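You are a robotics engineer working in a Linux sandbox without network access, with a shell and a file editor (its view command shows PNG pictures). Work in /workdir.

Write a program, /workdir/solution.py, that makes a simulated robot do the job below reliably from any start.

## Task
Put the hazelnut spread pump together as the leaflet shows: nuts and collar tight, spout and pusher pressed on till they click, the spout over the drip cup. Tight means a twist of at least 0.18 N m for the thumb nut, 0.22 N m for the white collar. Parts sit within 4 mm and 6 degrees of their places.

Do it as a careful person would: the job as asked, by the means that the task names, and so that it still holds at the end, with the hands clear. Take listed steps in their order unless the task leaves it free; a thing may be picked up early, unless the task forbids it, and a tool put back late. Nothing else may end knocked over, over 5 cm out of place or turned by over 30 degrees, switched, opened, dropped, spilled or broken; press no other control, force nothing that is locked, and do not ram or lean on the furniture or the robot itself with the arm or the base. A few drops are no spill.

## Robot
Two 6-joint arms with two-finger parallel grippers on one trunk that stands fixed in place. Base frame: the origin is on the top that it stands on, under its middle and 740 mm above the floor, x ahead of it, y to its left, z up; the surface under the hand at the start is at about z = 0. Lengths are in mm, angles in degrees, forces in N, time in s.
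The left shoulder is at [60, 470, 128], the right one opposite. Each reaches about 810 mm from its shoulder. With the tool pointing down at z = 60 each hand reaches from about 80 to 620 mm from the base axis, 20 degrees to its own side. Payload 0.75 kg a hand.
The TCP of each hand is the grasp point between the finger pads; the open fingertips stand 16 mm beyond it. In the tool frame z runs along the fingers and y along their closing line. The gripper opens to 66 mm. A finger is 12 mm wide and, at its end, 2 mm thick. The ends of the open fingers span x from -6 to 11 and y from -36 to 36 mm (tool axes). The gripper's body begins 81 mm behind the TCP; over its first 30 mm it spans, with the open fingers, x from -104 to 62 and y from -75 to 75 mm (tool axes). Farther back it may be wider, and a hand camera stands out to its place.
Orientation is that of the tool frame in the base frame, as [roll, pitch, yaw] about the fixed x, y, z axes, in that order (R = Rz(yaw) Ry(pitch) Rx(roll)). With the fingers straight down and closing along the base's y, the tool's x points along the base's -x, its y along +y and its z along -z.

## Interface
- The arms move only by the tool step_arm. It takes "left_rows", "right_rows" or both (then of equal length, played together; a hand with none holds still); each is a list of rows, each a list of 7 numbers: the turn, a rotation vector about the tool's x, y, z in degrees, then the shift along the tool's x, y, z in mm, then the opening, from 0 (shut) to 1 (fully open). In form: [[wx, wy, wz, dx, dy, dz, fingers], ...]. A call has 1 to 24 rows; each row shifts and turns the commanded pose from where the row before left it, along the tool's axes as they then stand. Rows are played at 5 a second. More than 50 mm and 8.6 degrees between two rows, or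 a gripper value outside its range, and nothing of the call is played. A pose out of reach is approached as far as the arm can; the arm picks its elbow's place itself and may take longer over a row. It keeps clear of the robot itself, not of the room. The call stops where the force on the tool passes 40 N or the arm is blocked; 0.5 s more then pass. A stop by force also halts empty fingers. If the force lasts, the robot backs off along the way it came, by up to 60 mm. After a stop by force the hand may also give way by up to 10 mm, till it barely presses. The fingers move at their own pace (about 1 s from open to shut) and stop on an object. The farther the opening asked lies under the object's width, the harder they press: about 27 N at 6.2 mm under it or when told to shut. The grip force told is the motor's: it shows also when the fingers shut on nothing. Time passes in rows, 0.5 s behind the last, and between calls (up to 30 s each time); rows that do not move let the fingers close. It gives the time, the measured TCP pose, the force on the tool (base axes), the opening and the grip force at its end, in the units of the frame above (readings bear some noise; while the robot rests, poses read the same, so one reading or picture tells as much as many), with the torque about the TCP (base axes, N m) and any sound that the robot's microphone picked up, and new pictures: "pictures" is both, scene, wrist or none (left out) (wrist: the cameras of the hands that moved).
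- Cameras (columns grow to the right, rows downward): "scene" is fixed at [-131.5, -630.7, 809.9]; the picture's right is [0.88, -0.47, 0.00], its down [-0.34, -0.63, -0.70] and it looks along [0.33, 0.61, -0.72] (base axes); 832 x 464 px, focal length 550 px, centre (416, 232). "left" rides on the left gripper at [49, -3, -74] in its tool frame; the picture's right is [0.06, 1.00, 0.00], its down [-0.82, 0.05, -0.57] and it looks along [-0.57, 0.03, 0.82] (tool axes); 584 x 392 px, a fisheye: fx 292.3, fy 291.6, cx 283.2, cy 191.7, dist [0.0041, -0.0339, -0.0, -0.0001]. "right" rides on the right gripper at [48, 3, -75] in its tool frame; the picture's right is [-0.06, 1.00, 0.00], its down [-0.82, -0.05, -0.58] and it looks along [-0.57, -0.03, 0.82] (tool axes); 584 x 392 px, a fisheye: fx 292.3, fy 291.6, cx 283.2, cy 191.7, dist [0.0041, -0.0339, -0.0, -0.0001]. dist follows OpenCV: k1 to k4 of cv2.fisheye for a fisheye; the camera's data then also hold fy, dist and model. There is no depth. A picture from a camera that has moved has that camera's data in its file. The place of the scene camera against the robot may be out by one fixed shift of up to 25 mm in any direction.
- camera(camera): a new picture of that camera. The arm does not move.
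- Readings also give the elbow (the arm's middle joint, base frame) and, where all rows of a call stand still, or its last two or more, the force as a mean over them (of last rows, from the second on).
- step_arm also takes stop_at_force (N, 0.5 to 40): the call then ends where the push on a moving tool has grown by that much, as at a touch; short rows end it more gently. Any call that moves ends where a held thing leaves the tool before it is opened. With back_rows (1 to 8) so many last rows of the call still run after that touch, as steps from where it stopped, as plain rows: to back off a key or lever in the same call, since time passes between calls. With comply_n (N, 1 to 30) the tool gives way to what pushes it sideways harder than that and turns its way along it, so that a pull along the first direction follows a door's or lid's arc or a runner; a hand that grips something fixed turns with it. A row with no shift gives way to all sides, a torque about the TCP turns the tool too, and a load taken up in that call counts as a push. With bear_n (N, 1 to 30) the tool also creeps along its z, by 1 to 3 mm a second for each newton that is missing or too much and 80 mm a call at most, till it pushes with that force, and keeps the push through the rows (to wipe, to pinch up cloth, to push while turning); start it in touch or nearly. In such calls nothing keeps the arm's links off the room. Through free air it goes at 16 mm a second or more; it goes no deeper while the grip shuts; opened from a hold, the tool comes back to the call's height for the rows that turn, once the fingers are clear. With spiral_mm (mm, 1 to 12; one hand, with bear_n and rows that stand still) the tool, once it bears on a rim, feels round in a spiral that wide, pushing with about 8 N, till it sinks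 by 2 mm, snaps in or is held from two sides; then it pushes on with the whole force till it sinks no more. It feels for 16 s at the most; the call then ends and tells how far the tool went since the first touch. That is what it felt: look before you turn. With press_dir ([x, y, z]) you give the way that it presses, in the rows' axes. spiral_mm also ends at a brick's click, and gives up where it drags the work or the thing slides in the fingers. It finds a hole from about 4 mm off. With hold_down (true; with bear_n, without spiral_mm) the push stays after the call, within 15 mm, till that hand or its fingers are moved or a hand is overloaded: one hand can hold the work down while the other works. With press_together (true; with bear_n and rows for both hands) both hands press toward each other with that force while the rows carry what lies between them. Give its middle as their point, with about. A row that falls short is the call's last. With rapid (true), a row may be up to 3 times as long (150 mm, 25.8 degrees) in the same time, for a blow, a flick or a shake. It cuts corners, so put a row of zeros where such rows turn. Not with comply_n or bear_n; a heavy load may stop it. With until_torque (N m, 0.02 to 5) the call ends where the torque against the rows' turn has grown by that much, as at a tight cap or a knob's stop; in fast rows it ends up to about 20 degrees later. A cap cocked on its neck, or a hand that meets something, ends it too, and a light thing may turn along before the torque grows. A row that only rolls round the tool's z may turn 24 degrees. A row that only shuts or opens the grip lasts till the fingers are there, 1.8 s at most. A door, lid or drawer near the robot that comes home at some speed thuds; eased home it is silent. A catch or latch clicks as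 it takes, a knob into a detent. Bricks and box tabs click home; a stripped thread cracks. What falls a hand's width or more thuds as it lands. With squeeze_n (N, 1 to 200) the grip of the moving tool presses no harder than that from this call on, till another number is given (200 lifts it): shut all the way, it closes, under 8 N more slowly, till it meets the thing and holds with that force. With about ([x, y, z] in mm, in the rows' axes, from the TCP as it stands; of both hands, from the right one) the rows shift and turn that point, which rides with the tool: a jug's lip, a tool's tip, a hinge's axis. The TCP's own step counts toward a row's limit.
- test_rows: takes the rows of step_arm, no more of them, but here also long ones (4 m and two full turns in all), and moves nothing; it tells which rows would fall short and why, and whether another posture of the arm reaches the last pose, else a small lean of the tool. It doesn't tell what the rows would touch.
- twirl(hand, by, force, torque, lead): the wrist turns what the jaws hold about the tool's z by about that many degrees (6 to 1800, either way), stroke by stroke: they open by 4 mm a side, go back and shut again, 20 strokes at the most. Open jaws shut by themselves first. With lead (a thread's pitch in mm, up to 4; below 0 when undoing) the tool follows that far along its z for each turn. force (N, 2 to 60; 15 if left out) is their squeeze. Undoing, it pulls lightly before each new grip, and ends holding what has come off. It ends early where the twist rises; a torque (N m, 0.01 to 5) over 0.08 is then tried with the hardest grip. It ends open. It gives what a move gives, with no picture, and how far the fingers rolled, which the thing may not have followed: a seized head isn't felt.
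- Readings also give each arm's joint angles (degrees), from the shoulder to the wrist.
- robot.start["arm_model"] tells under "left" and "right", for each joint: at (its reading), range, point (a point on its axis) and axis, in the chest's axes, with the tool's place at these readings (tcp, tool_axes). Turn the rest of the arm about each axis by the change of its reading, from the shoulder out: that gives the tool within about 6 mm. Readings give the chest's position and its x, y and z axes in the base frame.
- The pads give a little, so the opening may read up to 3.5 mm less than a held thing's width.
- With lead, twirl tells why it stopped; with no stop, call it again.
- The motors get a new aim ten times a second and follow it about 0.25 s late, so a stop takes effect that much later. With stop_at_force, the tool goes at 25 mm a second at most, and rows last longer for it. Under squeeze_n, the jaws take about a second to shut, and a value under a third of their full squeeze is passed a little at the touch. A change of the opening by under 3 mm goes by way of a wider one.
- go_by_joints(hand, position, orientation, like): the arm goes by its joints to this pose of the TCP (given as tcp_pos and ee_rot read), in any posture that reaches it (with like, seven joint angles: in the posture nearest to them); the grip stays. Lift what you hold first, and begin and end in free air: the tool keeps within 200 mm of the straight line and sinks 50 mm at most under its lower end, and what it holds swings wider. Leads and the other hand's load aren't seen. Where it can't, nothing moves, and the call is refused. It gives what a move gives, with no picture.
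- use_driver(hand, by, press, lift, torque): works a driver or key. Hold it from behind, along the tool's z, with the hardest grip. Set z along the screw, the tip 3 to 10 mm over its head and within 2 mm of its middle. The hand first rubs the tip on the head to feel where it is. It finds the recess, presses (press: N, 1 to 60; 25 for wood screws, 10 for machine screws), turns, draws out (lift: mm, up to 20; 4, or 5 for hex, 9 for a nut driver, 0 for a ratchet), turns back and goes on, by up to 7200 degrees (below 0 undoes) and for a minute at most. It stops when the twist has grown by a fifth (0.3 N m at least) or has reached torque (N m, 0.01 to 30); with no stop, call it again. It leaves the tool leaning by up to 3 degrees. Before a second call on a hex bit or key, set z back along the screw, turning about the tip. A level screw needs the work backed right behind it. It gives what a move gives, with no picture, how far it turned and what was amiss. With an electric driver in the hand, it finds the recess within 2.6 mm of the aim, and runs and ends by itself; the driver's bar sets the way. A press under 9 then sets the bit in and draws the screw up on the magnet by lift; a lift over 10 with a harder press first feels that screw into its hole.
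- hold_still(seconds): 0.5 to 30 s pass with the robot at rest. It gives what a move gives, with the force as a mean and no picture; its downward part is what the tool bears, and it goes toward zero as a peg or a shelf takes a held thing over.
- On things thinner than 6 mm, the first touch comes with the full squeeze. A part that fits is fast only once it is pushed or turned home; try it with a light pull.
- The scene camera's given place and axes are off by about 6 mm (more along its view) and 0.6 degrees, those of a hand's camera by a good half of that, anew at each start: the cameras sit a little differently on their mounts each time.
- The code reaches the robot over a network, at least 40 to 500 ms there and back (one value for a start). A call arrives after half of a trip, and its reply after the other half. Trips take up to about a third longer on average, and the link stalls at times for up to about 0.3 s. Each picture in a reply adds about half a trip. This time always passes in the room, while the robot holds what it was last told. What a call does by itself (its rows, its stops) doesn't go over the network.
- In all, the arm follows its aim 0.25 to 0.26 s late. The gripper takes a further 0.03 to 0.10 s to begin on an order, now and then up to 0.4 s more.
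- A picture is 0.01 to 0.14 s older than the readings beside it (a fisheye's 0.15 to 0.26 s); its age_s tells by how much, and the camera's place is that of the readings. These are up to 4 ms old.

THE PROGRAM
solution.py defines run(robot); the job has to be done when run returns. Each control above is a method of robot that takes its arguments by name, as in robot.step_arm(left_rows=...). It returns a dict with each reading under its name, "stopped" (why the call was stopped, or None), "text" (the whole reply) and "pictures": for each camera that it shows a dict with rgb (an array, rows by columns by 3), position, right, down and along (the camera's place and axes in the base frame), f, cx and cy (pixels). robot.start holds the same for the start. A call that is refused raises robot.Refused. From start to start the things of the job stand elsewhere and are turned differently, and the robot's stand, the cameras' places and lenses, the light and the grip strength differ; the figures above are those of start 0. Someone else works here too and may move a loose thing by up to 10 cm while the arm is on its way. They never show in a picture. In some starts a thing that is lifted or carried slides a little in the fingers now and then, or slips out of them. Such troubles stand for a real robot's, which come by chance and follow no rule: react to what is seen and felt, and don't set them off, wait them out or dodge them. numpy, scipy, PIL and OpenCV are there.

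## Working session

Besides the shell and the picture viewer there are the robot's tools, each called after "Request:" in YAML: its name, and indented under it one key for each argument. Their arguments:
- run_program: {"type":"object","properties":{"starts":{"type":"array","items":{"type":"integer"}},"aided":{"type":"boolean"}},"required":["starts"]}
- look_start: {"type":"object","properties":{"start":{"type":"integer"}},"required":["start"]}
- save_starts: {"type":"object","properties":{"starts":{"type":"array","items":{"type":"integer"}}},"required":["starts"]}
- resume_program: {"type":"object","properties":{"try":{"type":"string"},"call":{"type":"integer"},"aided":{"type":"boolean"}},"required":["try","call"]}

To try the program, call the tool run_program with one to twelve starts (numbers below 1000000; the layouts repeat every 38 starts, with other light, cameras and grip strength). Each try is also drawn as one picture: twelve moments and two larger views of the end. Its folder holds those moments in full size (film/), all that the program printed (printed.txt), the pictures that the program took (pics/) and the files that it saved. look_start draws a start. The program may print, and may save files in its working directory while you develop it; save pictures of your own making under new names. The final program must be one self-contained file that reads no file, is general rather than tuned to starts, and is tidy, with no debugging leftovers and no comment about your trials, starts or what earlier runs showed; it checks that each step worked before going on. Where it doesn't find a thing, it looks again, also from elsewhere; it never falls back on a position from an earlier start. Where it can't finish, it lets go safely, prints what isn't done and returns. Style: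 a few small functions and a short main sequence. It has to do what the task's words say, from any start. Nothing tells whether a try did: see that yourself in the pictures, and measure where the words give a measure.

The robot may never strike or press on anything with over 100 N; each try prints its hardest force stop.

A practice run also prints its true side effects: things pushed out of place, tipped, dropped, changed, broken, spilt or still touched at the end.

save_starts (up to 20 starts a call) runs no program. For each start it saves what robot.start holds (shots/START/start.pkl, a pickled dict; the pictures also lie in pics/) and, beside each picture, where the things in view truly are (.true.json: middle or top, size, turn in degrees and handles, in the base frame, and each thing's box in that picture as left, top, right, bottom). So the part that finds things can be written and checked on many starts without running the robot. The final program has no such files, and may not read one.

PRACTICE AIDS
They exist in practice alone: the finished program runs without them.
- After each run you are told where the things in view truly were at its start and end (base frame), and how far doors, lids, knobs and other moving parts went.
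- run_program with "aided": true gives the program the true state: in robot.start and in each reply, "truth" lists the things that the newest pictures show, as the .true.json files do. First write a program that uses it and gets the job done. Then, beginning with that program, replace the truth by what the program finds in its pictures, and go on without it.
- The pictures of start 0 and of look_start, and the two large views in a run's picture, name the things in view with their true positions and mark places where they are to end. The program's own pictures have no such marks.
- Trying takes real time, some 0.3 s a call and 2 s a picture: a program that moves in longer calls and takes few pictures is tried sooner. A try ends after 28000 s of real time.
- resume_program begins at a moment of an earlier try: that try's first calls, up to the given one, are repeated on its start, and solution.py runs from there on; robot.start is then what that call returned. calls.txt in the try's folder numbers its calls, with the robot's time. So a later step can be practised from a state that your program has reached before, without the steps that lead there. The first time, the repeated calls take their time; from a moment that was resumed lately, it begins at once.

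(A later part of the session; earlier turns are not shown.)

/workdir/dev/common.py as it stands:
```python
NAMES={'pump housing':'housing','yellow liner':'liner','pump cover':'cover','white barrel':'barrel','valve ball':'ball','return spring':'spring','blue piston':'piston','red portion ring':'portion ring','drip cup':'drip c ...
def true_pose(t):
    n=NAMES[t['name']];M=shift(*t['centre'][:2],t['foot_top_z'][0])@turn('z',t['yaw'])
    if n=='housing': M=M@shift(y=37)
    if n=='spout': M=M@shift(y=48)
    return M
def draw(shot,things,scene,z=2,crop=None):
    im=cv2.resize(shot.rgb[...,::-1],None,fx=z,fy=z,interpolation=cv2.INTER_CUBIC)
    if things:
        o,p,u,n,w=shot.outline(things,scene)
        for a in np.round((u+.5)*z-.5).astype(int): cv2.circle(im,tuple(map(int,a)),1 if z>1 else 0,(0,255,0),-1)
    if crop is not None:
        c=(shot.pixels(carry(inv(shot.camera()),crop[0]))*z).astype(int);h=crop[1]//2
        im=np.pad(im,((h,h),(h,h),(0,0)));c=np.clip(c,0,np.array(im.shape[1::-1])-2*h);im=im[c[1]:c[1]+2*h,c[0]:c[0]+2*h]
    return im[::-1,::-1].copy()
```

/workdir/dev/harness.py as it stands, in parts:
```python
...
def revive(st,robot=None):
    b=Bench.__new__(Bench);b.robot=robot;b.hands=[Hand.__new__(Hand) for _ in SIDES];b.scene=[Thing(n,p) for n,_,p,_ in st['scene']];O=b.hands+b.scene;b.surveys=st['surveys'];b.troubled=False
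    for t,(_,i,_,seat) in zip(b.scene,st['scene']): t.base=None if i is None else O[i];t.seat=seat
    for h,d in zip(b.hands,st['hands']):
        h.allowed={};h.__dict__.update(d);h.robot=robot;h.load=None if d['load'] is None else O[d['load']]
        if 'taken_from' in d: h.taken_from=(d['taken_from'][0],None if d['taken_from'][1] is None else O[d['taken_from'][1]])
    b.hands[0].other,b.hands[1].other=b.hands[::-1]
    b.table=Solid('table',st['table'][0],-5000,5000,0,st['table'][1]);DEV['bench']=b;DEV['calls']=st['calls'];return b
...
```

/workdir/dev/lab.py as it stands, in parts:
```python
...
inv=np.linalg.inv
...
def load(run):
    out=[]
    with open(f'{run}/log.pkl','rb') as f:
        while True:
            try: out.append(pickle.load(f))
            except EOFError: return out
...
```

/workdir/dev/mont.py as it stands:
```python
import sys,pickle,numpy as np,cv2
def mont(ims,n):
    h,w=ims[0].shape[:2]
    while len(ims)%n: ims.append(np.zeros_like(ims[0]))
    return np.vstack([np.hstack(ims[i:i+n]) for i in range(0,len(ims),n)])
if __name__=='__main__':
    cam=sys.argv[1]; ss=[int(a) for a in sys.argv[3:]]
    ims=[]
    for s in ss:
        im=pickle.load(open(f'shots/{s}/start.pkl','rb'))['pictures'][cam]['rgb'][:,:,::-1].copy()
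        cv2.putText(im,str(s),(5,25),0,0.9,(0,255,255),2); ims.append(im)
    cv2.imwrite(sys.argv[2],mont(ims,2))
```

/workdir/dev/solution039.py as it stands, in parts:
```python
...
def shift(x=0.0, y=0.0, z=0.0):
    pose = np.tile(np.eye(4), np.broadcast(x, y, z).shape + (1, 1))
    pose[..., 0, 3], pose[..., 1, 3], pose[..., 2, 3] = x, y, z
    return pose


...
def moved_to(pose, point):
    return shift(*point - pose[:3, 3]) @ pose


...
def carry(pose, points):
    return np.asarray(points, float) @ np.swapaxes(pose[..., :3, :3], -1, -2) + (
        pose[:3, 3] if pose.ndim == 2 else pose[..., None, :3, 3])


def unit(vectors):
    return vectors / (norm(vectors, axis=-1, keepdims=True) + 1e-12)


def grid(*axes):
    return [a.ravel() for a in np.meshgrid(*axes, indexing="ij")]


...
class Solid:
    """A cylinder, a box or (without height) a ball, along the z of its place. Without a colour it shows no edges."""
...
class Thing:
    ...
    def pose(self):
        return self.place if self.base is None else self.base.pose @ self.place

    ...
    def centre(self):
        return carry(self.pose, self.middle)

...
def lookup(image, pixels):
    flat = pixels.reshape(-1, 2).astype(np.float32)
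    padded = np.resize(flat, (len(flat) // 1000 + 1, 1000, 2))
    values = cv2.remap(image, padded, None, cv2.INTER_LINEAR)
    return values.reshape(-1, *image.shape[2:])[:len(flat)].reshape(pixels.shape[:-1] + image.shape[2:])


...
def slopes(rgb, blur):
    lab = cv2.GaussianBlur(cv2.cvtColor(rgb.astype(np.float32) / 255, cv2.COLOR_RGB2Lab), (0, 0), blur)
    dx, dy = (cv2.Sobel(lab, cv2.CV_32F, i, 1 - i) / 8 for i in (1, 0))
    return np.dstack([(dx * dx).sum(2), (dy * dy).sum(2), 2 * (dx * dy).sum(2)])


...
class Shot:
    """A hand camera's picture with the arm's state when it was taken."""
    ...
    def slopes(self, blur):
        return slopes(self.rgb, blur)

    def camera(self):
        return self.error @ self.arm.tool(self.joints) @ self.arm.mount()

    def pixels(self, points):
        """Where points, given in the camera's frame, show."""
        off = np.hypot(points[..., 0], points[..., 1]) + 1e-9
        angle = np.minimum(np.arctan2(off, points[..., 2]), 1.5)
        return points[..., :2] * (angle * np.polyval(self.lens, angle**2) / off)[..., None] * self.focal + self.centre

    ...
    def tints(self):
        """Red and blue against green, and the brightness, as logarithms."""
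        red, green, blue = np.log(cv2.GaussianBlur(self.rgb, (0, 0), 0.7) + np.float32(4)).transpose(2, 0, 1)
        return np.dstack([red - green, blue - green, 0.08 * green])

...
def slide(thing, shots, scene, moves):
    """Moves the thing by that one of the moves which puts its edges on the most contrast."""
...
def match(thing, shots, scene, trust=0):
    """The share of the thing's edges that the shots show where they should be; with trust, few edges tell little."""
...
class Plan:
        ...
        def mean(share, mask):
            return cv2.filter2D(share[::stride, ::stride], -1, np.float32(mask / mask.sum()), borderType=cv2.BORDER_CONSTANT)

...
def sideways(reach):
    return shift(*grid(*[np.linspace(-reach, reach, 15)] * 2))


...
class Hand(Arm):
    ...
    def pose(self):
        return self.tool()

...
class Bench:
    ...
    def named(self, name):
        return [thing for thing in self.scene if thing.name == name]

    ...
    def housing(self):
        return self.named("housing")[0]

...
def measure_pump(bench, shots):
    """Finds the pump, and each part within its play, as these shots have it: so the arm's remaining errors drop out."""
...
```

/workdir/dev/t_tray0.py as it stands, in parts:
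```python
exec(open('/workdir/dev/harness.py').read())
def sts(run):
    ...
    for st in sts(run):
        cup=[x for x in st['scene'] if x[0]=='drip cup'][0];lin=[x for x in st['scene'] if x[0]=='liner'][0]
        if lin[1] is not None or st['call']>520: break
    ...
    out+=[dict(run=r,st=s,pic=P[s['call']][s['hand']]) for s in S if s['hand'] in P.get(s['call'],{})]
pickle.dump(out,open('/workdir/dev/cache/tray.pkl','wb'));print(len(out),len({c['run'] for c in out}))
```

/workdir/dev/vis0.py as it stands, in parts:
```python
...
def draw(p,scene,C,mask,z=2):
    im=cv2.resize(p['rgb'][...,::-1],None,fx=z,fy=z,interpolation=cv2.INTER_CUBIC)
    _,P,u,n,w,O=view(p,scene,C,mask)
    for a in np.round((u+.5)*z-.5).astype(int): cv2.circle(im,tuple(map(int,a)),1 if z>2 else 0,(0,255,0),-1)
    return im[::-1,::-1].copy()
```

View /tmp/a.png

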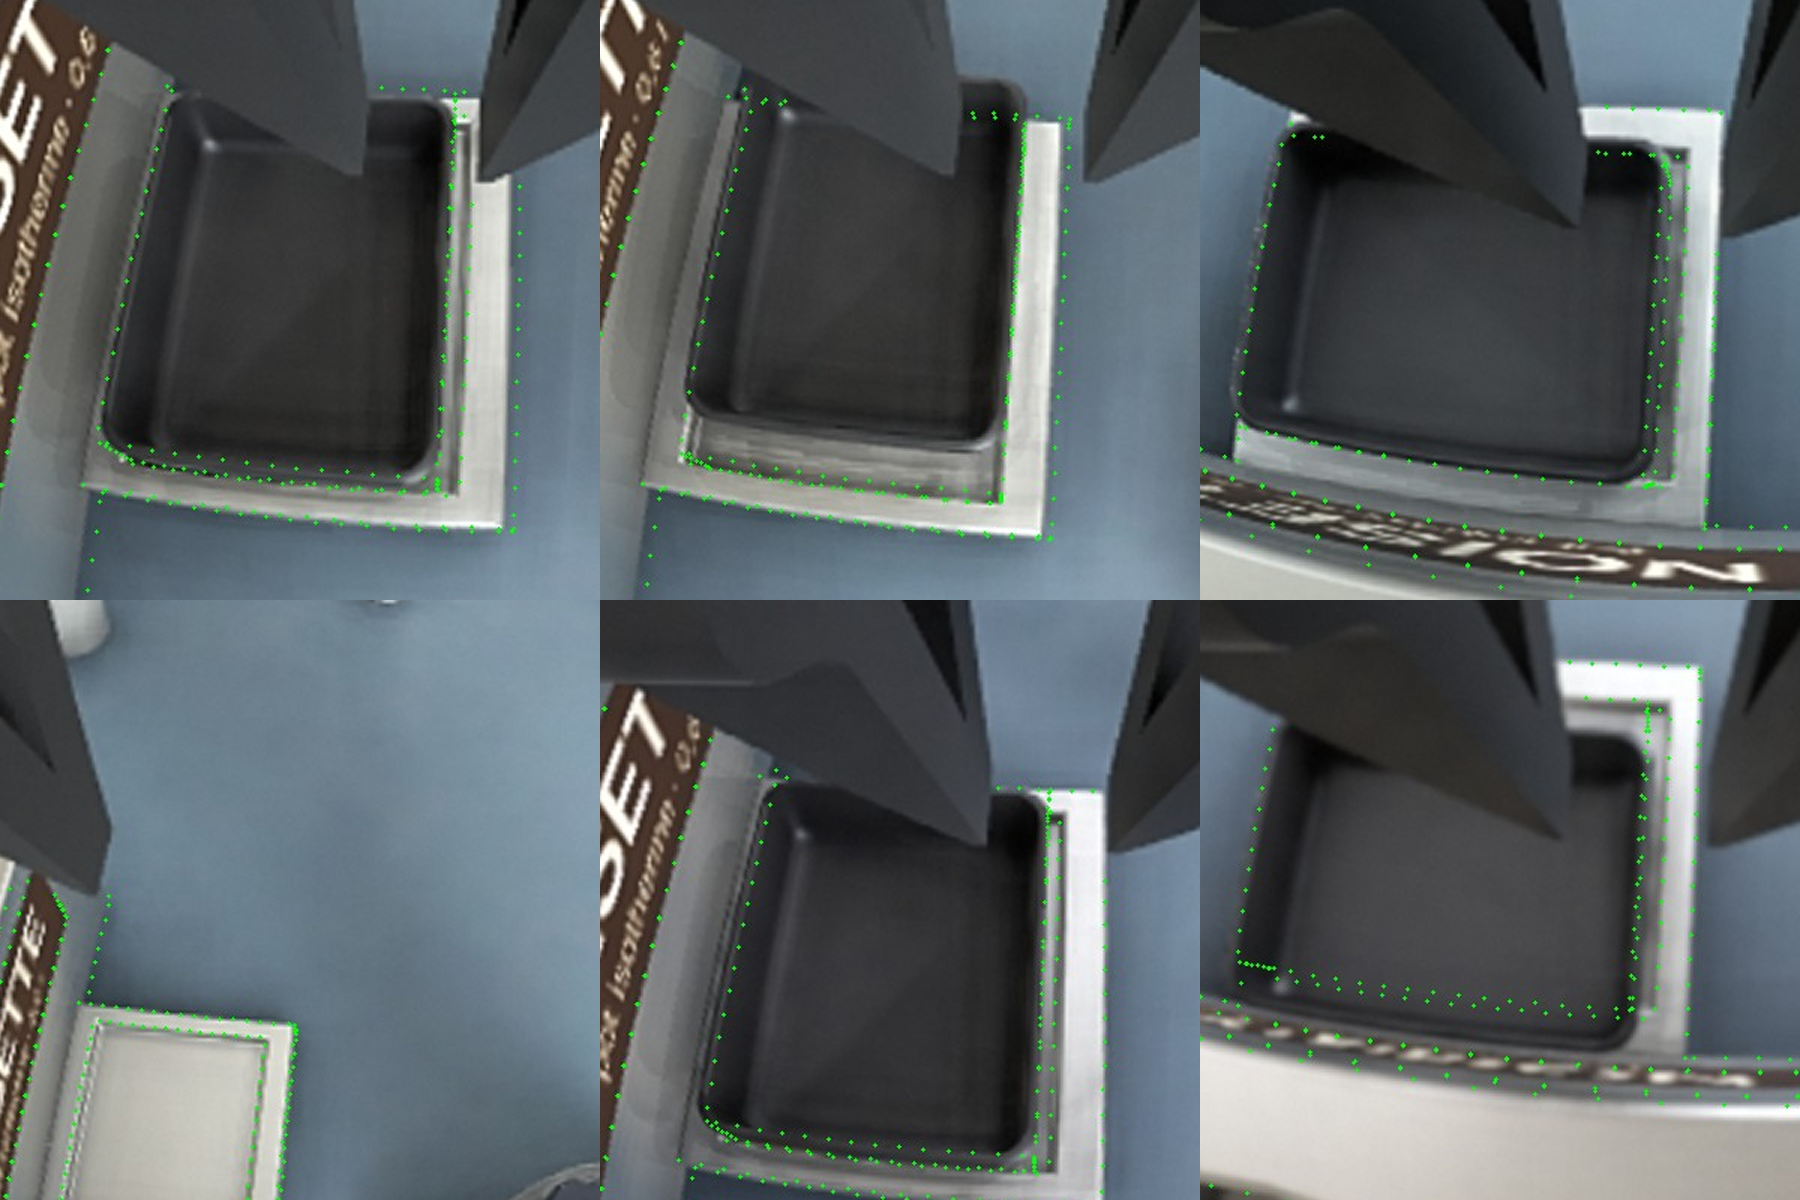

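```bash
cd /workdir/dev; cat > t_tray1.py <<'E'
exec(open('/workdir/dev/harness.py').read())
def note(*a,**k): pass
C=pickle.load(open('/workdir/dev/cache/tray.pkl','rb'))
def cupbase(st): return [x for x in st['scene'] if x[0]=='drip cup'][0][1]
E=[c for c in C if c['st']['tag'].strip()=='pump' and cupbase(c['st']) is None][::2];print(len(E))
Shot.slopes=functools.lru_cache(200)(lambda s,b: slopes(s.rgb,b))
V=[]
for c in E:
    b=revive(c['st']);h=[x for x in b.hands if x.name==c['st']['hand']][0];s=Shot(h,c['pic']);s.joints=c['st']['joints'];s.error=c['st']['error'];V.append((b,s,b.housing.pose))
def score(p):
    SHAPES['housing'][1]=Solid('light',(p[0],p[1]),0,p[2],(p[3],p[4]),shift(y=p[5]));r=[]
    for b,s,P in V:
        H=b.housing;H.put(P);e=s.error;fit([s],b.scene,[(H,H.pose@shift(z=100),IN_VIEW)],passes=(2.5,1.5,1));r.append(match(H,[s],b.scene));s.error=e
    return np.mean(r)
print('old',score([42,38,9,36.5,29,-102]))
p=np.array([42,37,11,37,29.5,-103.]);print('new',score(p))
for it in range(2):
  for i in range(6):
    ds=np.array([-1,-.5,0,.5,1]);sc=[score(p+np.eye(6)[i]*d) for d in ds];p[i]+=ds[np.argmax(sc)];print(i,np.round(np.array(sc)*1000),p)
E
time OMP_NUM_THREADS=1 python3 t_tray1.py
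```

```text
24
old 0.5573448609243897
new 0.5552207763578498
0 [561. 558. 555. 571. 571.] [  42.5   37.    11.    37.    29.5 -103. ]
1 [565. 571. 571. 572. 572.] [  42.5   37.5   11.    37.    29.5 -103. ]
2 [570. 570. 572. 572. 572.] [  42.5   37.5   12.    37.    29.5 -103. ]
3 [563. 574. 572. 572. 570.] [  42.5   37.5   12.    36.5   29.5 -103. ]
4 [575. 574. 574. 564. 565.] [  42.5   37.5   12.    36.5   28.5 -103. ]
5 [567. 575. 575. 575. 579.] [  42.5   37.5   12.    36.5   28.5 -102. ]
0 [560. 560. 579. 579. 580.] [  43.5   37.5   12.    36.5   28.5 -102. ]
1 [585. 583. 580. 572. 566.] [  43.5   36.5   12.    36.5   28.5 -102. ]
2 [585. 585. 585. 584. 582.] [  43.5   36.5   12.    36.5   28.5 -102. ]
3 [575. 575. 585. 582. 582.] [  43.5   36.5   12.    36.5   28.5 -102. ]
4 [585. 585. 585. 565. 565.] [  43.5   36.5   12.    36.5   28.  -102. ]
5 [576. 583. 585. 582. 559.] [  43.5   36.5   12.    36.5   28.  -102. ]
real	0m27.506s
user	0m27.146s
sys	0m0.191s
```

```bash
cd /workdir/dev; cat > t_tray2.py <<'E'
exec(open('/workdir/dev/harness.py').read())
from mont import mont
def note(*a,**k): pass
C=pickle.load(open('/workdir/dev/cache/tray.pkl','rb'))
def cupbase(st): return [x for x in st['scene'] if x[0]=='drip cup'][0][1]
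E=[c for c in C if c['st']['tag'].strip()=='pump' and cupbase(c['st']) is None][::2];ims=[]
x,y=np.meshgrid(np.arange(-50,50,1/3),np.arange(-150,-55,1/3))
for c in E:
    b=revive(c['st']);h=[x for x in b.hands if x.name==c['st']['hand']][0];s=Shot(h,c['pic']);s.joints=c['st']['joints'];s.error=c['st']['error']
    P=inv(s.camera())@b.housing.pose;im=lookup(s.rgb[...,::-1].copy(),s.pixels(carry(P,np.dstack([x,y,0*x+11])))).copy()
    for v in (-42,-37,37,42): im[::12,int((v+50)*3)]=(0,0,255)
    for v in (-140,-132.5,-73.5,-66): im[int((v+150)*3),::12]=(0,0,255)
    cv2.putText(im,str(inv(P)[:3,3].round().astype(int)),(60,150),0,.5,(255,0,0),1);ims.append(im)
cv2.imwrite('/tmp/a.png',mont(ims[:18],6))
E
time OMP_NUM_THREADS=1 python3 t_tray2.py
```

```text
real	0m1.031s
user	0m0.826s
sys	0m0.194s
```

View /tmp/a.png

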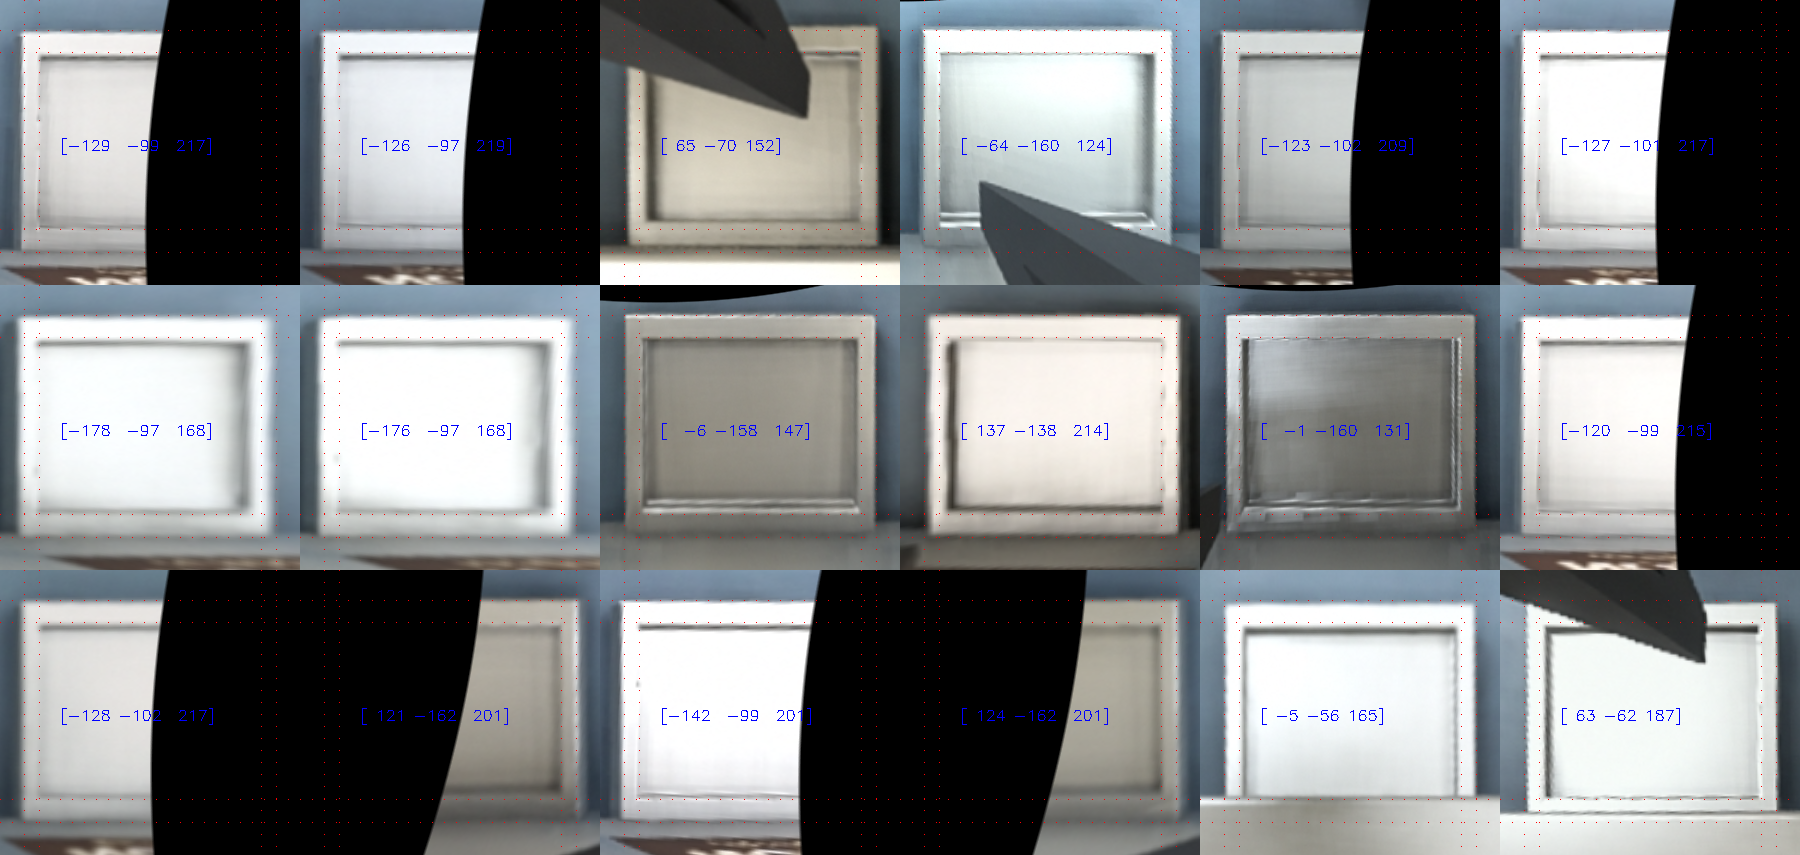

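```bash
cd /workdir/dev; cat > t_tray3.py <<'E'
exec(open('/workdir/dev/harness.py').read())
from mont import mont
def note(*a,**k): pass
Shot.slopes=functools.lru_cache(400)(lambda s,b: slopes(s.rgb,b))
C=pickle.load(open('/workdir/dev/cache/tray.pkl','rb'))
def cupbase(st): return [x for x in st['scene'] if x[0]=='drip cup'][0][1]
E=[c for c in C if c['st']['tag'].strip()=='pump' and (cupbase(c['st']) or 0)>1];print(len(E))
SHAPES['housing'][1]=Solid('light',(42,37),0,11,(36.2,28.8),shift(y=-103));V=[]
for c in E:
    b=revive(c['st']);h=[x for x in b.hands if x.name==c['st']['hand']][0];s=Shot(h,c['pic']);s.joints=c['st']['joints']
    T=c['st']['truth'];x=[t for t in T if 'cup' in t['name']][0];H=true_pose([t for t in T if 'housing' in t['name']][0])
    cup=b.named('drip cup')[0];cup.seat=moved_to(cup.seat,np.array([0,-103,7]))
    V.append((c['run'],b,s,b.housing.pose,cup,carry(inv(H),x['centre'])-(0,-103,16),x['tilt']))
def test(spread=(2,2,3,5,5,1),show=False):
    R=[];ims=[]
    for run,b,s,P,cup,t,tilt in V:
        b.housing.put(P);s.error=np.eye(4);measure_pump(b,[s]);cup.place=cup.seat
        slide(cup,[s],b.scene,sideways(10));fit([s],b.scene,[(cup,cup.pose@shift(z=18),spread)],passes=(2.5,1.5,1))
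        m=carry(cup.place,(0,0,18))-(0,-103,25);R.append([*t,tilt,*m,match(cup,[s],b.scene)])
        if show and (norm(m[:2]-t[:2])>2): 
            print(run,t,tilt,m,round(R[-1][-1],2));ims.append(draw(s,[cup,b.housing],b.scene,crop=(cup.centre(),300)))
    R=np.array(R);e=R[:,4:6]-R[:,:2];flat=R[:,2]<.5;o=abs(R[:,4:6]).max(1)
    if show:
        print('flat',np.sort(o[flat]));print('rim',np.c_[o,norm(R[:,:3],axis=1)][~flat].T);cv2.imwrite('/tmp/a.png',mont(ims[:18],6))
    return f"mean {e.mean(0)} rms {np.sqrt((e**2).mean(0))} n>2 {(norm(e,axis=1)>2).sum()} max {norm(e,axis=1).max():.1f} z {R[flat,6].mean():.1f} {R[~flat,6].mean():.1f} match {R[:,7].mean():.3f}"
if __name__=='__main__':
  for size in ((34,26.2),(34.5,27),(35,27.5)):
    SHAPES['drip cup'][0]=Solid('dark',size,0,18)
    for v in V: v[4].coloured=SHAPES['drip cup']
    print(size,test(show=size[0]==34.5));print(size,test((.5,.5,3,5,5,.3)))
E
time OMP_NUM_THREADS=1 python3 t_tray3.py
```

```text
69
(34, 26.2) mean [-1.3 -1.5] rms [5.1 3.6] n>2 46 max 16.1 z 0.3 0.3 match 0.541
(34, 26.2) mean [-1.3 -1.5] rms [5.1 3.6] n>2 45 max 16.1 z 0.0 0.0 match 0.500
036_start166 [0.5 2.7 0. ] 0 [-8.4  2.   1.1] 0.62
036_start166 [0.5 2.7 0. ] 0 [-2.7  1.5 -0. ] 0.12
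036_start166 [0.5 2.7 0. ] 0 [  9.1 -10.8   0. ] 0.0
036_start168 [0.1 3.  2. ] 4 [1.  1.1 0.2] 0.51
036_start168 [0.1 3.  2. ] 4 [ 8.2 -2.9  0.5] 0.43
036_start170 [1.2 2.  0. ] 0 [-6.8 -1.6  0.2] 0.53
036_start170 [1.2 2.  0. ] 0 [-2.7  2.1  0. ] 0.59
036_start170 [1.2 2.  0. ] 0 [-3.1  0.8  0.5] 0.56
036_start172 [0.1 2.  0. ] 0 [-2.8  2.   0.1] 0.62
036_start172 [0.1 2.  0. ] 0 [-2.3  0.6  0.8] 0.57
036_start173 [-1.1 -0.4  0. ] 0 [  6.1 -11.3   0.5] 0.48
036_start174 [1.1 1.  0. ] 0 [ 2.1 -1.4  0.3] 0.61
036_start175 [0.3 1.  0. ] 0 [ 1.  -1.9  0.1] 0.58
036_start175 [0.3 1.  0. ] 0 [ 0.6  3.4 -0. ] 0.45
036_start176 [2. 1. 0.] 0 [-6.9 -1.5  0.3] 0.54
036_start176 [2. 1. 0.] 0 [-1.6 -2.8 -0. ] 0.41
036_start178 [0.1 2.  0. ] 0 [-8.4  2.3  0.2] 0.57
036_start178 [0.1 2.  0. ] 0 [-1.7  2.9  0.2] 0.69
036_start178 [0.1 2.  0. ] 0 [-2.3  1.4  0.4] 0.67
036_start180 [-0.3  2.5  0. ] 0 [ 7.5 -1.7  0.1] 0.56
036_start180 [-0.3  2.5  0. ] 0 [ 2.   1.8 -0.2] 0.51
036_start180 [-0.3  2.5  0. ] 0 [ 2.5  1.4 -0.1] 0.63
040_start0 [-2.7  1.9  0. ] 0 [-9.   2.1 -0. ] 0.59
040_start0 [ 1.  -1.5  0. ] 0 [-8.7 -8.6 -1.2] 0.51
040_start168 [-1.9  2.   0. ] 0 [ 0.9  1.5 -0.1] 0.5
040_start168 [-0.9  3.   2. ] 4 [1.  2.3 0.6] 0.43
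040_start168 [ 1.2 -1.   0. ] 0 [ 5.3 -1.   0.3] 0.51
040_start168 [-0.8 -2.   0. ] 0 [ 1.5 -2.3  0.1] 0.54
040_start168 [0.1 2.  0. ] 0 [ 9.5 -0.8  0.1] 0.35
040_start168 [-1.8 -2.   0. ] 0 [ 0.9 -2.  -0.1] 0.59
040_start168 [-6.8 -0.1  2. ] 4 [ 3.9 -0.6  1.6] 0.48
040_start225 [2.1 8.  2. ] 5 [-0.5  5.5 -0.1] 0.53
040_start225 [2.6 2.  0. ] 0 [-2.   1.5 -0.1] 0.58
040_start44 [0.8 6.5 2. ] 5 [-2.5  4.8  0.6] 0.64
040_start44 [0.1 1.5 0. ] 0 [-2.5  2.2  1.9] 0.68
040_start44 [1.1 1.4 0. ] 0 [-2.2  2.6  1.6] 0.7
040_start44 [0.  0.5 0. ] 0 [-2.8 -0.2 -0.2] 0.71
040_start5 [-1.2  0.5  0. ] 0 [-8.6  1.2 -0.3] 0.64
040_start5 [ 0.1 -2.   0. ] 0 [-3.9 -1.7  0.7] 0.74
040_start5 [-0.8 -1.7  0. ] 0 [-3.9 -1.8  0.5] 0.7
040_start5 [ 0.1 -2.   0. ] 0 [-3.9 -2.9  1.1] 0.66
040_start5 [ 0.4 -1.1  0. ] 0 [-8.8 -1.8  0.6] 0.6
040_start5 [ 6.4 -1.8  2. ] 4 [-8.4 -2.1  1.5] 0.7
040_start5 [6.1 0.4 2. ] 4 [-9.4 -1.7  0.1] 0.55
flat [ 0.4  0.8  0.9  1.   1.1  1.2  1.3  1.3  1.3  1.5  1.9  2.   2.   2.   2.   2.1  2.1  2.1  2.3  2.3  2.3  2.3  2.5  2.5  2.5  2.6  2.6  2.6  2.7  2.7  2.8  2.8  2.8  2.8  2.9  3.1  3.4  3.9  3.9  3.9  3.9  5.3  6.8  6.9  7.5  8.4  8.4  8.6  8.7
  8.8  9.   9.5 10.8 11.3]
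rim [[ 1.1  8.2  3.9  4.1  2.3  3.9  9.5  8.3  5.5  7.   6.3  4.8  8.4  8.8  9.4]
 [ 3.6  3.6  3.6  5.1  3.7  7.1 11.2 10.1  8.5  8.1  7.8  6.8  7.   8.   6.4]]
(34.5, 27) mean [-1.2 -1. ] rms [5.  2.8] n>2 44 max 16.1 z 0.2 0.4 match 0.570
(34.5, 27) mean [-1.1 -0.9] rms [4.8 2.8] n>2 43 max 16.1 z 0.0 -0.0 match 0.530
(35, 27.5) mean [-1.4 -1. ] rms [5.  3.2] n>2 58 max 16.1 z 0.0 0.4 match 0.575
(35, 27.5) mean [-1.3 -1.1] rms [4.8 3.2] n>2 57 max 16.1 z -0.0 0.0 match 0.532
real	0m30.504s
user	0m29.709s
sys	0m0.382s
```

View /tmp/a.png

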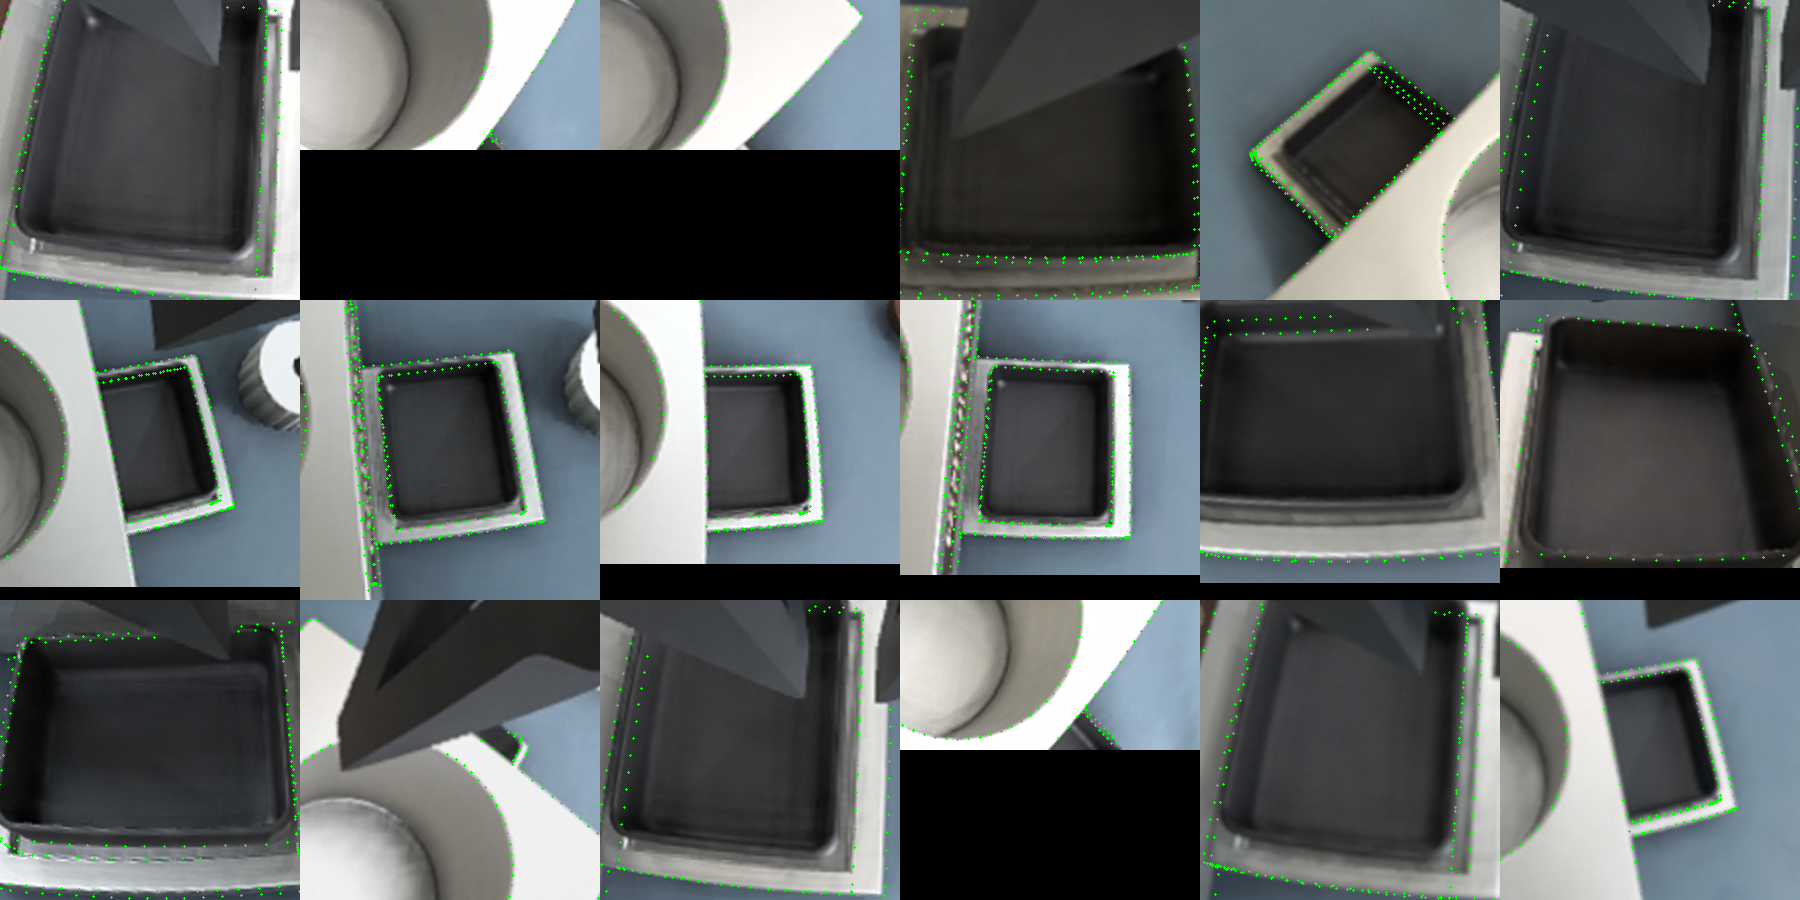

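```bash
cd /workdir/dev; cat > t_tray4.py <<'E'
__name__='x';exec(open('t_tray3.py').read())
V=[v for v in V if v[2].gap<30];print(len(V))
for run,b,s,P,cup,t,tilt in V: b.housing.put(P);s.error=np.eye(4);measure_pump(b,[s]);s.light=s.tints()[...,2]/.08
shifts=shift(*grid(*[np.arange(-10,10.1,.5)]*2))
def off(b,s,cup,size,ds,z,dark,clip):
    poses=inv(s.camera())@b.housing.pose@shifts@cup.seat
    inner,outer=(s.pixels(carry(poses,rim(np.add(size,d),z)[:,:3])) for d in ds)
    a,c=lookup(s.light,inner),lookup(s.light,outer)
    v=np.clip(c-a,-clip,clip) if not dark else np.exp(-dark*a)-np.exp(-dark*c)
    return shifts[(v*lookup(s.clear,inner)*lookup(s.clear,outer)).sum(1).argmax()]
def test(*a,show=False):
    R=[];ims=[]
    for run,b,s,P,cup,t,tilt in V:
        o=off(b,s,cup,*a);m=o[:2,3];R.append([*t,tilt,*m]);cup.place=o@cup.seat
        if show and norm(m-t[:2])>1.8: print(run,t,tilt,m);ims.append(draw(s,[cup,b.housing],b.scene,crop=(cup.centre(),360)))
    R=np.array(R);e=R[:,4:6]-R[:,:2];flat=R[:,2]<.5;o=abs(R[:,4:6]).max(1)
    if show: print('flat',np.sort(o[flat]));print('rim',np.c_[o,norm(R[:,:3],axis=1)][~flat].T);cv2.imwrite('/tmp/a.png',mont(ims[:15],5))
    return f"{a} flat mean {e[flat].mean(0)} rms {np.sqrt((e[flat]**2).mean(0))} rim {np.sqrt((e[~flat]**2).mean(0))} n>2 {(norm(e,axis=1)>2).sum()} max {norm(e,axis=1).max():.1f}"
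for size in ((33,25.5),(33.5,26),(34,26.5)):
  for ds in ((-1,1),(-1.5,1.5),(-2,2)):
    for dark,clip in ((0,9),(0,.6),(1,0)): print(test(size,ds,17.5,dark,clip))
print(test((33.5,26),(-1.5,1.5),17.5,1,9,show=True))
E
time OMP_NUM_THREADS=1 python3 t_tray4.py
```

```text
69
45
((33, 25.5), (-1, 1), 17.5, 0, 9) flat mean [-0.1  0.1] rms [3.3 1.2] rim [4.9 1.1] n>2 22 max 12.0
((33, 25.5), (-1, 1), 17.5, 0, 0.6) flat mean [0.2 0.5] rms [3.1 1.2] rim [4.  0.8] n>2 21 max 12.0
((33, 25.5), (-1, 1), 17.5, 1, 0) flat mean [0.8 0.7] rms [2.5 1.2] rim [1.2 1.2] n>2 12 max 7.4Traceback (most recent call last):
  File "/workdir/dev/t_tray4.py", line 21, in <module>
    for dark,clip in ((0,9),(0,.6),(1,0)): print(test(size,ds,17.5,dark,clip))
                                                 ~~~~^^^^^^^^^^^^^^^^^^^^^^^^
  File "/workdir/dev/t_tray4.py", line 14, in test
    o=off(b,s,cup,*a);m=o[:2,3];R.append([*t,tilt,*m]);cup.place=o@cup.seat
  File "/workdir/dev/t_tray4.py", line 9, in off
    v=np.clip(c-a,-clip,clip) if not dark else np.exp(-dark*a)-np.exp(-dark*c)
              ~^~
ValueError: operands could not be broadcast together with shapes (1681,60) (1681,58) 

real	0m7.227s
user	0m6.822s
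sys	0m0.307s
```

View /tmp/a.png

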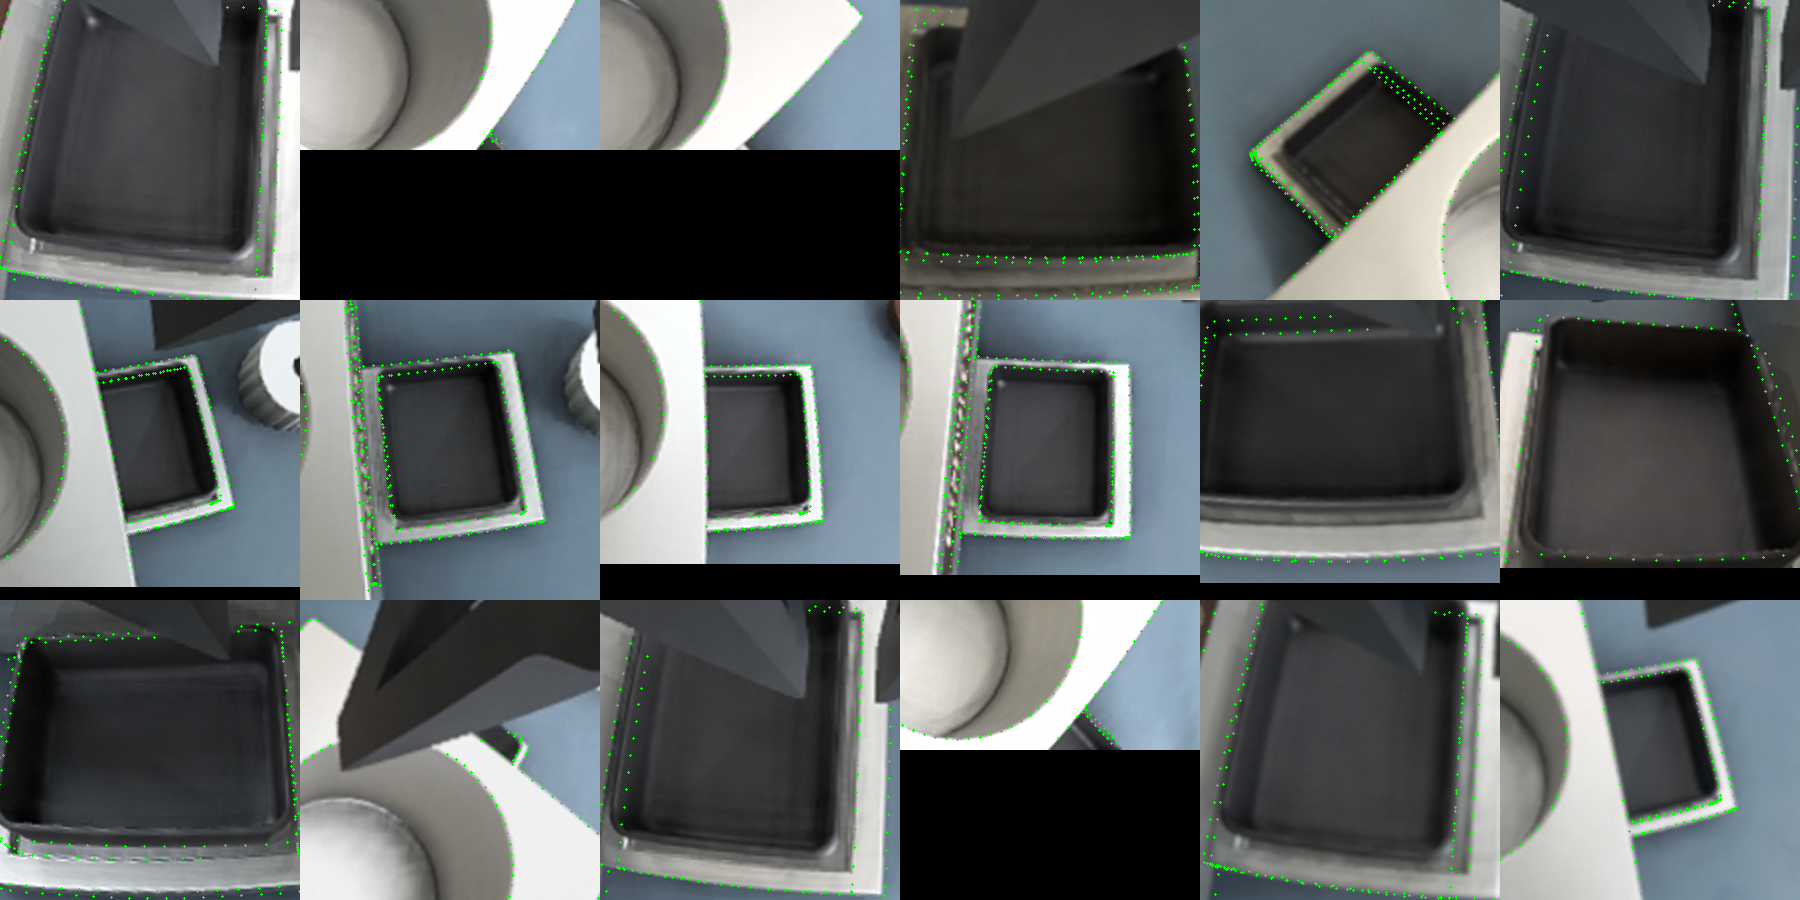

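```bash
cd /workdir/dev; python3 - <<'E'
s=open('t_tray4.py').read()
s=s.replace("inner,outer=(s.pixels(carry(poses,rim(np.add(size,d),z)[:,:3])) for d in ds)","e=rim(size,z);inner,outer=(s.pixels(carry(poses,e[:,:3]+d*np.cross(unit(e[:,3:]),(0,0,1)))) for d in ds)")
s=s.replace("((33,25.5),(33.5,26),(34,26.5))","((32.5,25),(33,25.5),(33.5,26))").replace("((0,9),(0,.6),(1,0))","((.5,0),(1,0),(1.5,0))").replace("((-1,1),(-1.5,1.5),(-2,2))","((-.6,.6),(-1,1),(-1.5,1.5))")
s=s.replace("print(test((33.5,26),(-1.5,1.5)","print(test((33,25.5),(-1,1)")
open('t_tray4.py','w').write(s)
E
time OMP_NUM_THREADS=1 python3 t_tray4.py
```

```text
69
45
((32.5, 25), (-0.6, 0.6), 17.5, 0.5, 0) flat mean [0.1 0.6] rms [2.5 1.3] rim [1.6 1.3] n>2 16 max 7.8
((32.5, 25), (-0.6, 0.6), 17.5, 1, 0) flat mean [0.4 0.6] rms [2.2 1.4] rim [1.5 1.4] n>2 15 max 7.4
((32.5, 25), (-0.6, 0.6), 17.5, 1.5, 0) flat mean [0.5 0.2] rms [2.1 1.4] rim [1.9 1.5] n>2 14 max 8.4
((32.5, 25), (-1, 1), 17.5, 0.5, 0) flat mean [0.3 0.5] rms [2.4 1.3] rim [1.5 1.2] n>2 14 max 7.8
((32.5, 25), (-1, 1), 17.5, 1, 0) flat mean [0.6 0.4] rms [2.5 1.1] rim [1.2 1.2] n>2 11 max 7.8
((32.5, 25), (-1, 1), 17.5, 1.5, 0) flat mean [ 0.6 -0.1] rms [2.3 2. ] rim [2.1 1.4] n>2 15 max 8.4
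((32.5, 25), (-1.5, 1.5), 17.5, 0.5, 0) flat mean [0.1 0. ] rms [2.6 1. ] rim [1.4 0.9] n>2 13 max 7.9
((32.5, 25), (-1.5, 1.5), 17.5, 1, 0) flat mean [-0.3  0.1] rms [1.7 1.2] rim [1.2 0.9] n>2 9 max 8.6
((32.5, 25), (-1.5, 1.5), 17.5, 1.5, 0) flat mean [ 0.4 -0.2] rms [2.5 1.8] rim [1.6 1.1] n>2 14 max 8.6
((33, 25.5), (-0.6, 0.6), 17.5, 0.5, 0) flat mean [0.7 0.8] rms [2.5 1.2] rim [1.2 1.1] n>2 17 max 7.3
((33, 25.5), (-0.6, 0.6), 17.5, 1, 0) flat mean [0.9 1. ] rms [2.4 1.3] rim [1.  1.3] n>2 14 max 6.9
((33, 25.5), (-0.6, 0.6), 17.5, 1.5, 0) flat mean [1.1 0.3] rms [2.5 2. ] rim [2.2 1.6] n>2 15 max 7.7
((33, 25.5), (-1, 1), 17.5, 0.5, 0) flat mean [0.6 0.8] rms [2.3 1.2] rim [1.1 1.1] n>2 12 max 6.9
((33, 25.5), (-1, 1), 17.5, 1, 0) flat mean [0.7 0.8] rms [2.3 1.3] rim [1.1 1.1] n>2 12 max 6.9
((33, 25.5), (-1, 1), 17.5, 1.5, 0) flat mean [1.  0.1] rms [2.5 2.1] rim [1.3 1.4] n>2 15 max 7.9
((33, 25.5), (-1.5, 1.5), 17.5, 0.5, 0) flat mean [0.6 0.3] rms [2.5 0.9] rim [1.1 1. ] n>2 8 max 7.3
((33, 25.5), (-1.5, 1.5), 17.5, 1, 0) flat mean [0.8 0.2] rms [2.5 0.9] rim [1.2 1.1] n>2 8 max 6.9
((33, 25.5), (-1.5, 1.5), 17.5, 1.5, 0) flat mean [ 0.7 -0.3] rms [2.6 2. ] rim [2.4 1.5] n>2 13 max 7.9
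((33.5, 26), (-0.6, 0.6), 17.5, 0.5, 0) flat mean [0.8 0.7] rms [2.4 1.4] rim [1.1 1.6] n>2 18 max 6.8
((33.5, 26), (-0.6, 0.6), 17.5, 1, 0) flat mean [1.  0.7] rms [2.3 1.7] rim [1.1 1.6] n>2 18 max 7.5
((33.5, 26), (-0.6, 0.6), 17.5, 1.5, 0) flat mean [1.2 0.3] rms [2.5 2.4] rim [2.3 2.2] n>2 23 max 7.5
((33.5, 26), (-1, 1), 17.5, 0.5, 0) flat mean [0.9 0.9] rms [2.3 1.3] rim [1.2 1.3] n>2 15 max 6.8
((33.5, 26), (-1, 1), 17.5, 1, 0) flat mean [1.  0.8] rms [2.3 1.6] rim [1.1 1.4] n>2 19 max 7.5
((33.5, 26), (-1, 1), 17.5, 1.5, 0) flat mean [1.4 0.3] rms [2.9 2.4] rim [2.7 2.1] n>2 25 max 10.3
((33.5, 26), (-1.5, 1.5), 17.5, 0.5, 0) flat mean [0.7 0.4] rms [2.4 1. ] rim [1.  1.4] n>2 10 max 6.4
((33.5, 26), (-1.5, 1.5), 17.5, 1, 0) flat mean [1.  0.5] rms [2.3 1.1] rim [1.1 1.2] n>2 7 max 6.4
((33.5, 26), (-1.5, 1.5), 17.5, 1.5, 0) flat mean [ 1.1 -0.1] rms [3.  2.3] rim [2.3 1.9] n>2 16 max 10.0
036_start168 [0.1 3.  2. ] 4 [-1.5  0. ]
036_start176 [2. 1. 0.] 0 [1.  3.5]
036_start178 [0.1 2.  0. ] 0 [-2.5  2.5]
040_start168 [-1.9  2.   0. ] 0 [5. 2.]
040_start168 [ 1.2 -1.   0. ] 0 [3. 0.]
040_start168 [-0.8 -2.   0. ] 0 [ 5. -2.]
040_start168 [0.1 2.  0. ] 0 [5.5 2. ]
040_start168 [-1.8 -2.   0. ] 0 [ 5. -2.]
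040_start168 [-10.8  -2.2   2. ] 4 [-8. -1.]
040_start44 [-1.3 -2.3  0. ] 0 [-1.   0.5]
040_start44 [1.1 1.4 0. ] 0 [1.5 3.5]
040_start44 [-2.3 -2.2  0. ] 0 [-2.5  0.5]
flat [0.5 0.5 0.5 1.  1.  1.  1.  1.  1.  1.5 1.5 1.5 1.5 1.5 2.  2.  2.  2.  2.5 2.5 3.  3.  3.  3.  3.  3.5 3.5 3.5 5.  5.  5.  5.5]
rim [[ 1.5  5.5  3.   7.5  8.   9.5  6.5  7.5  7.   6.5  5.5  7.5  6. ]
 [ 3.6  5.1  3.7  7.1 11.2 10.1  8.5  8.1  7.8  6.8  7.   8.   6.4]]
((33, 25.5), (-1, 1), 17.5, 1, 9) flat mean [0.7 0.8] rms [2.3 1.3] rim [1.1 1.1] n>2 12 max 6.9
real	0m23.074s
user	0m22.481s
sys	0m0.349s
```

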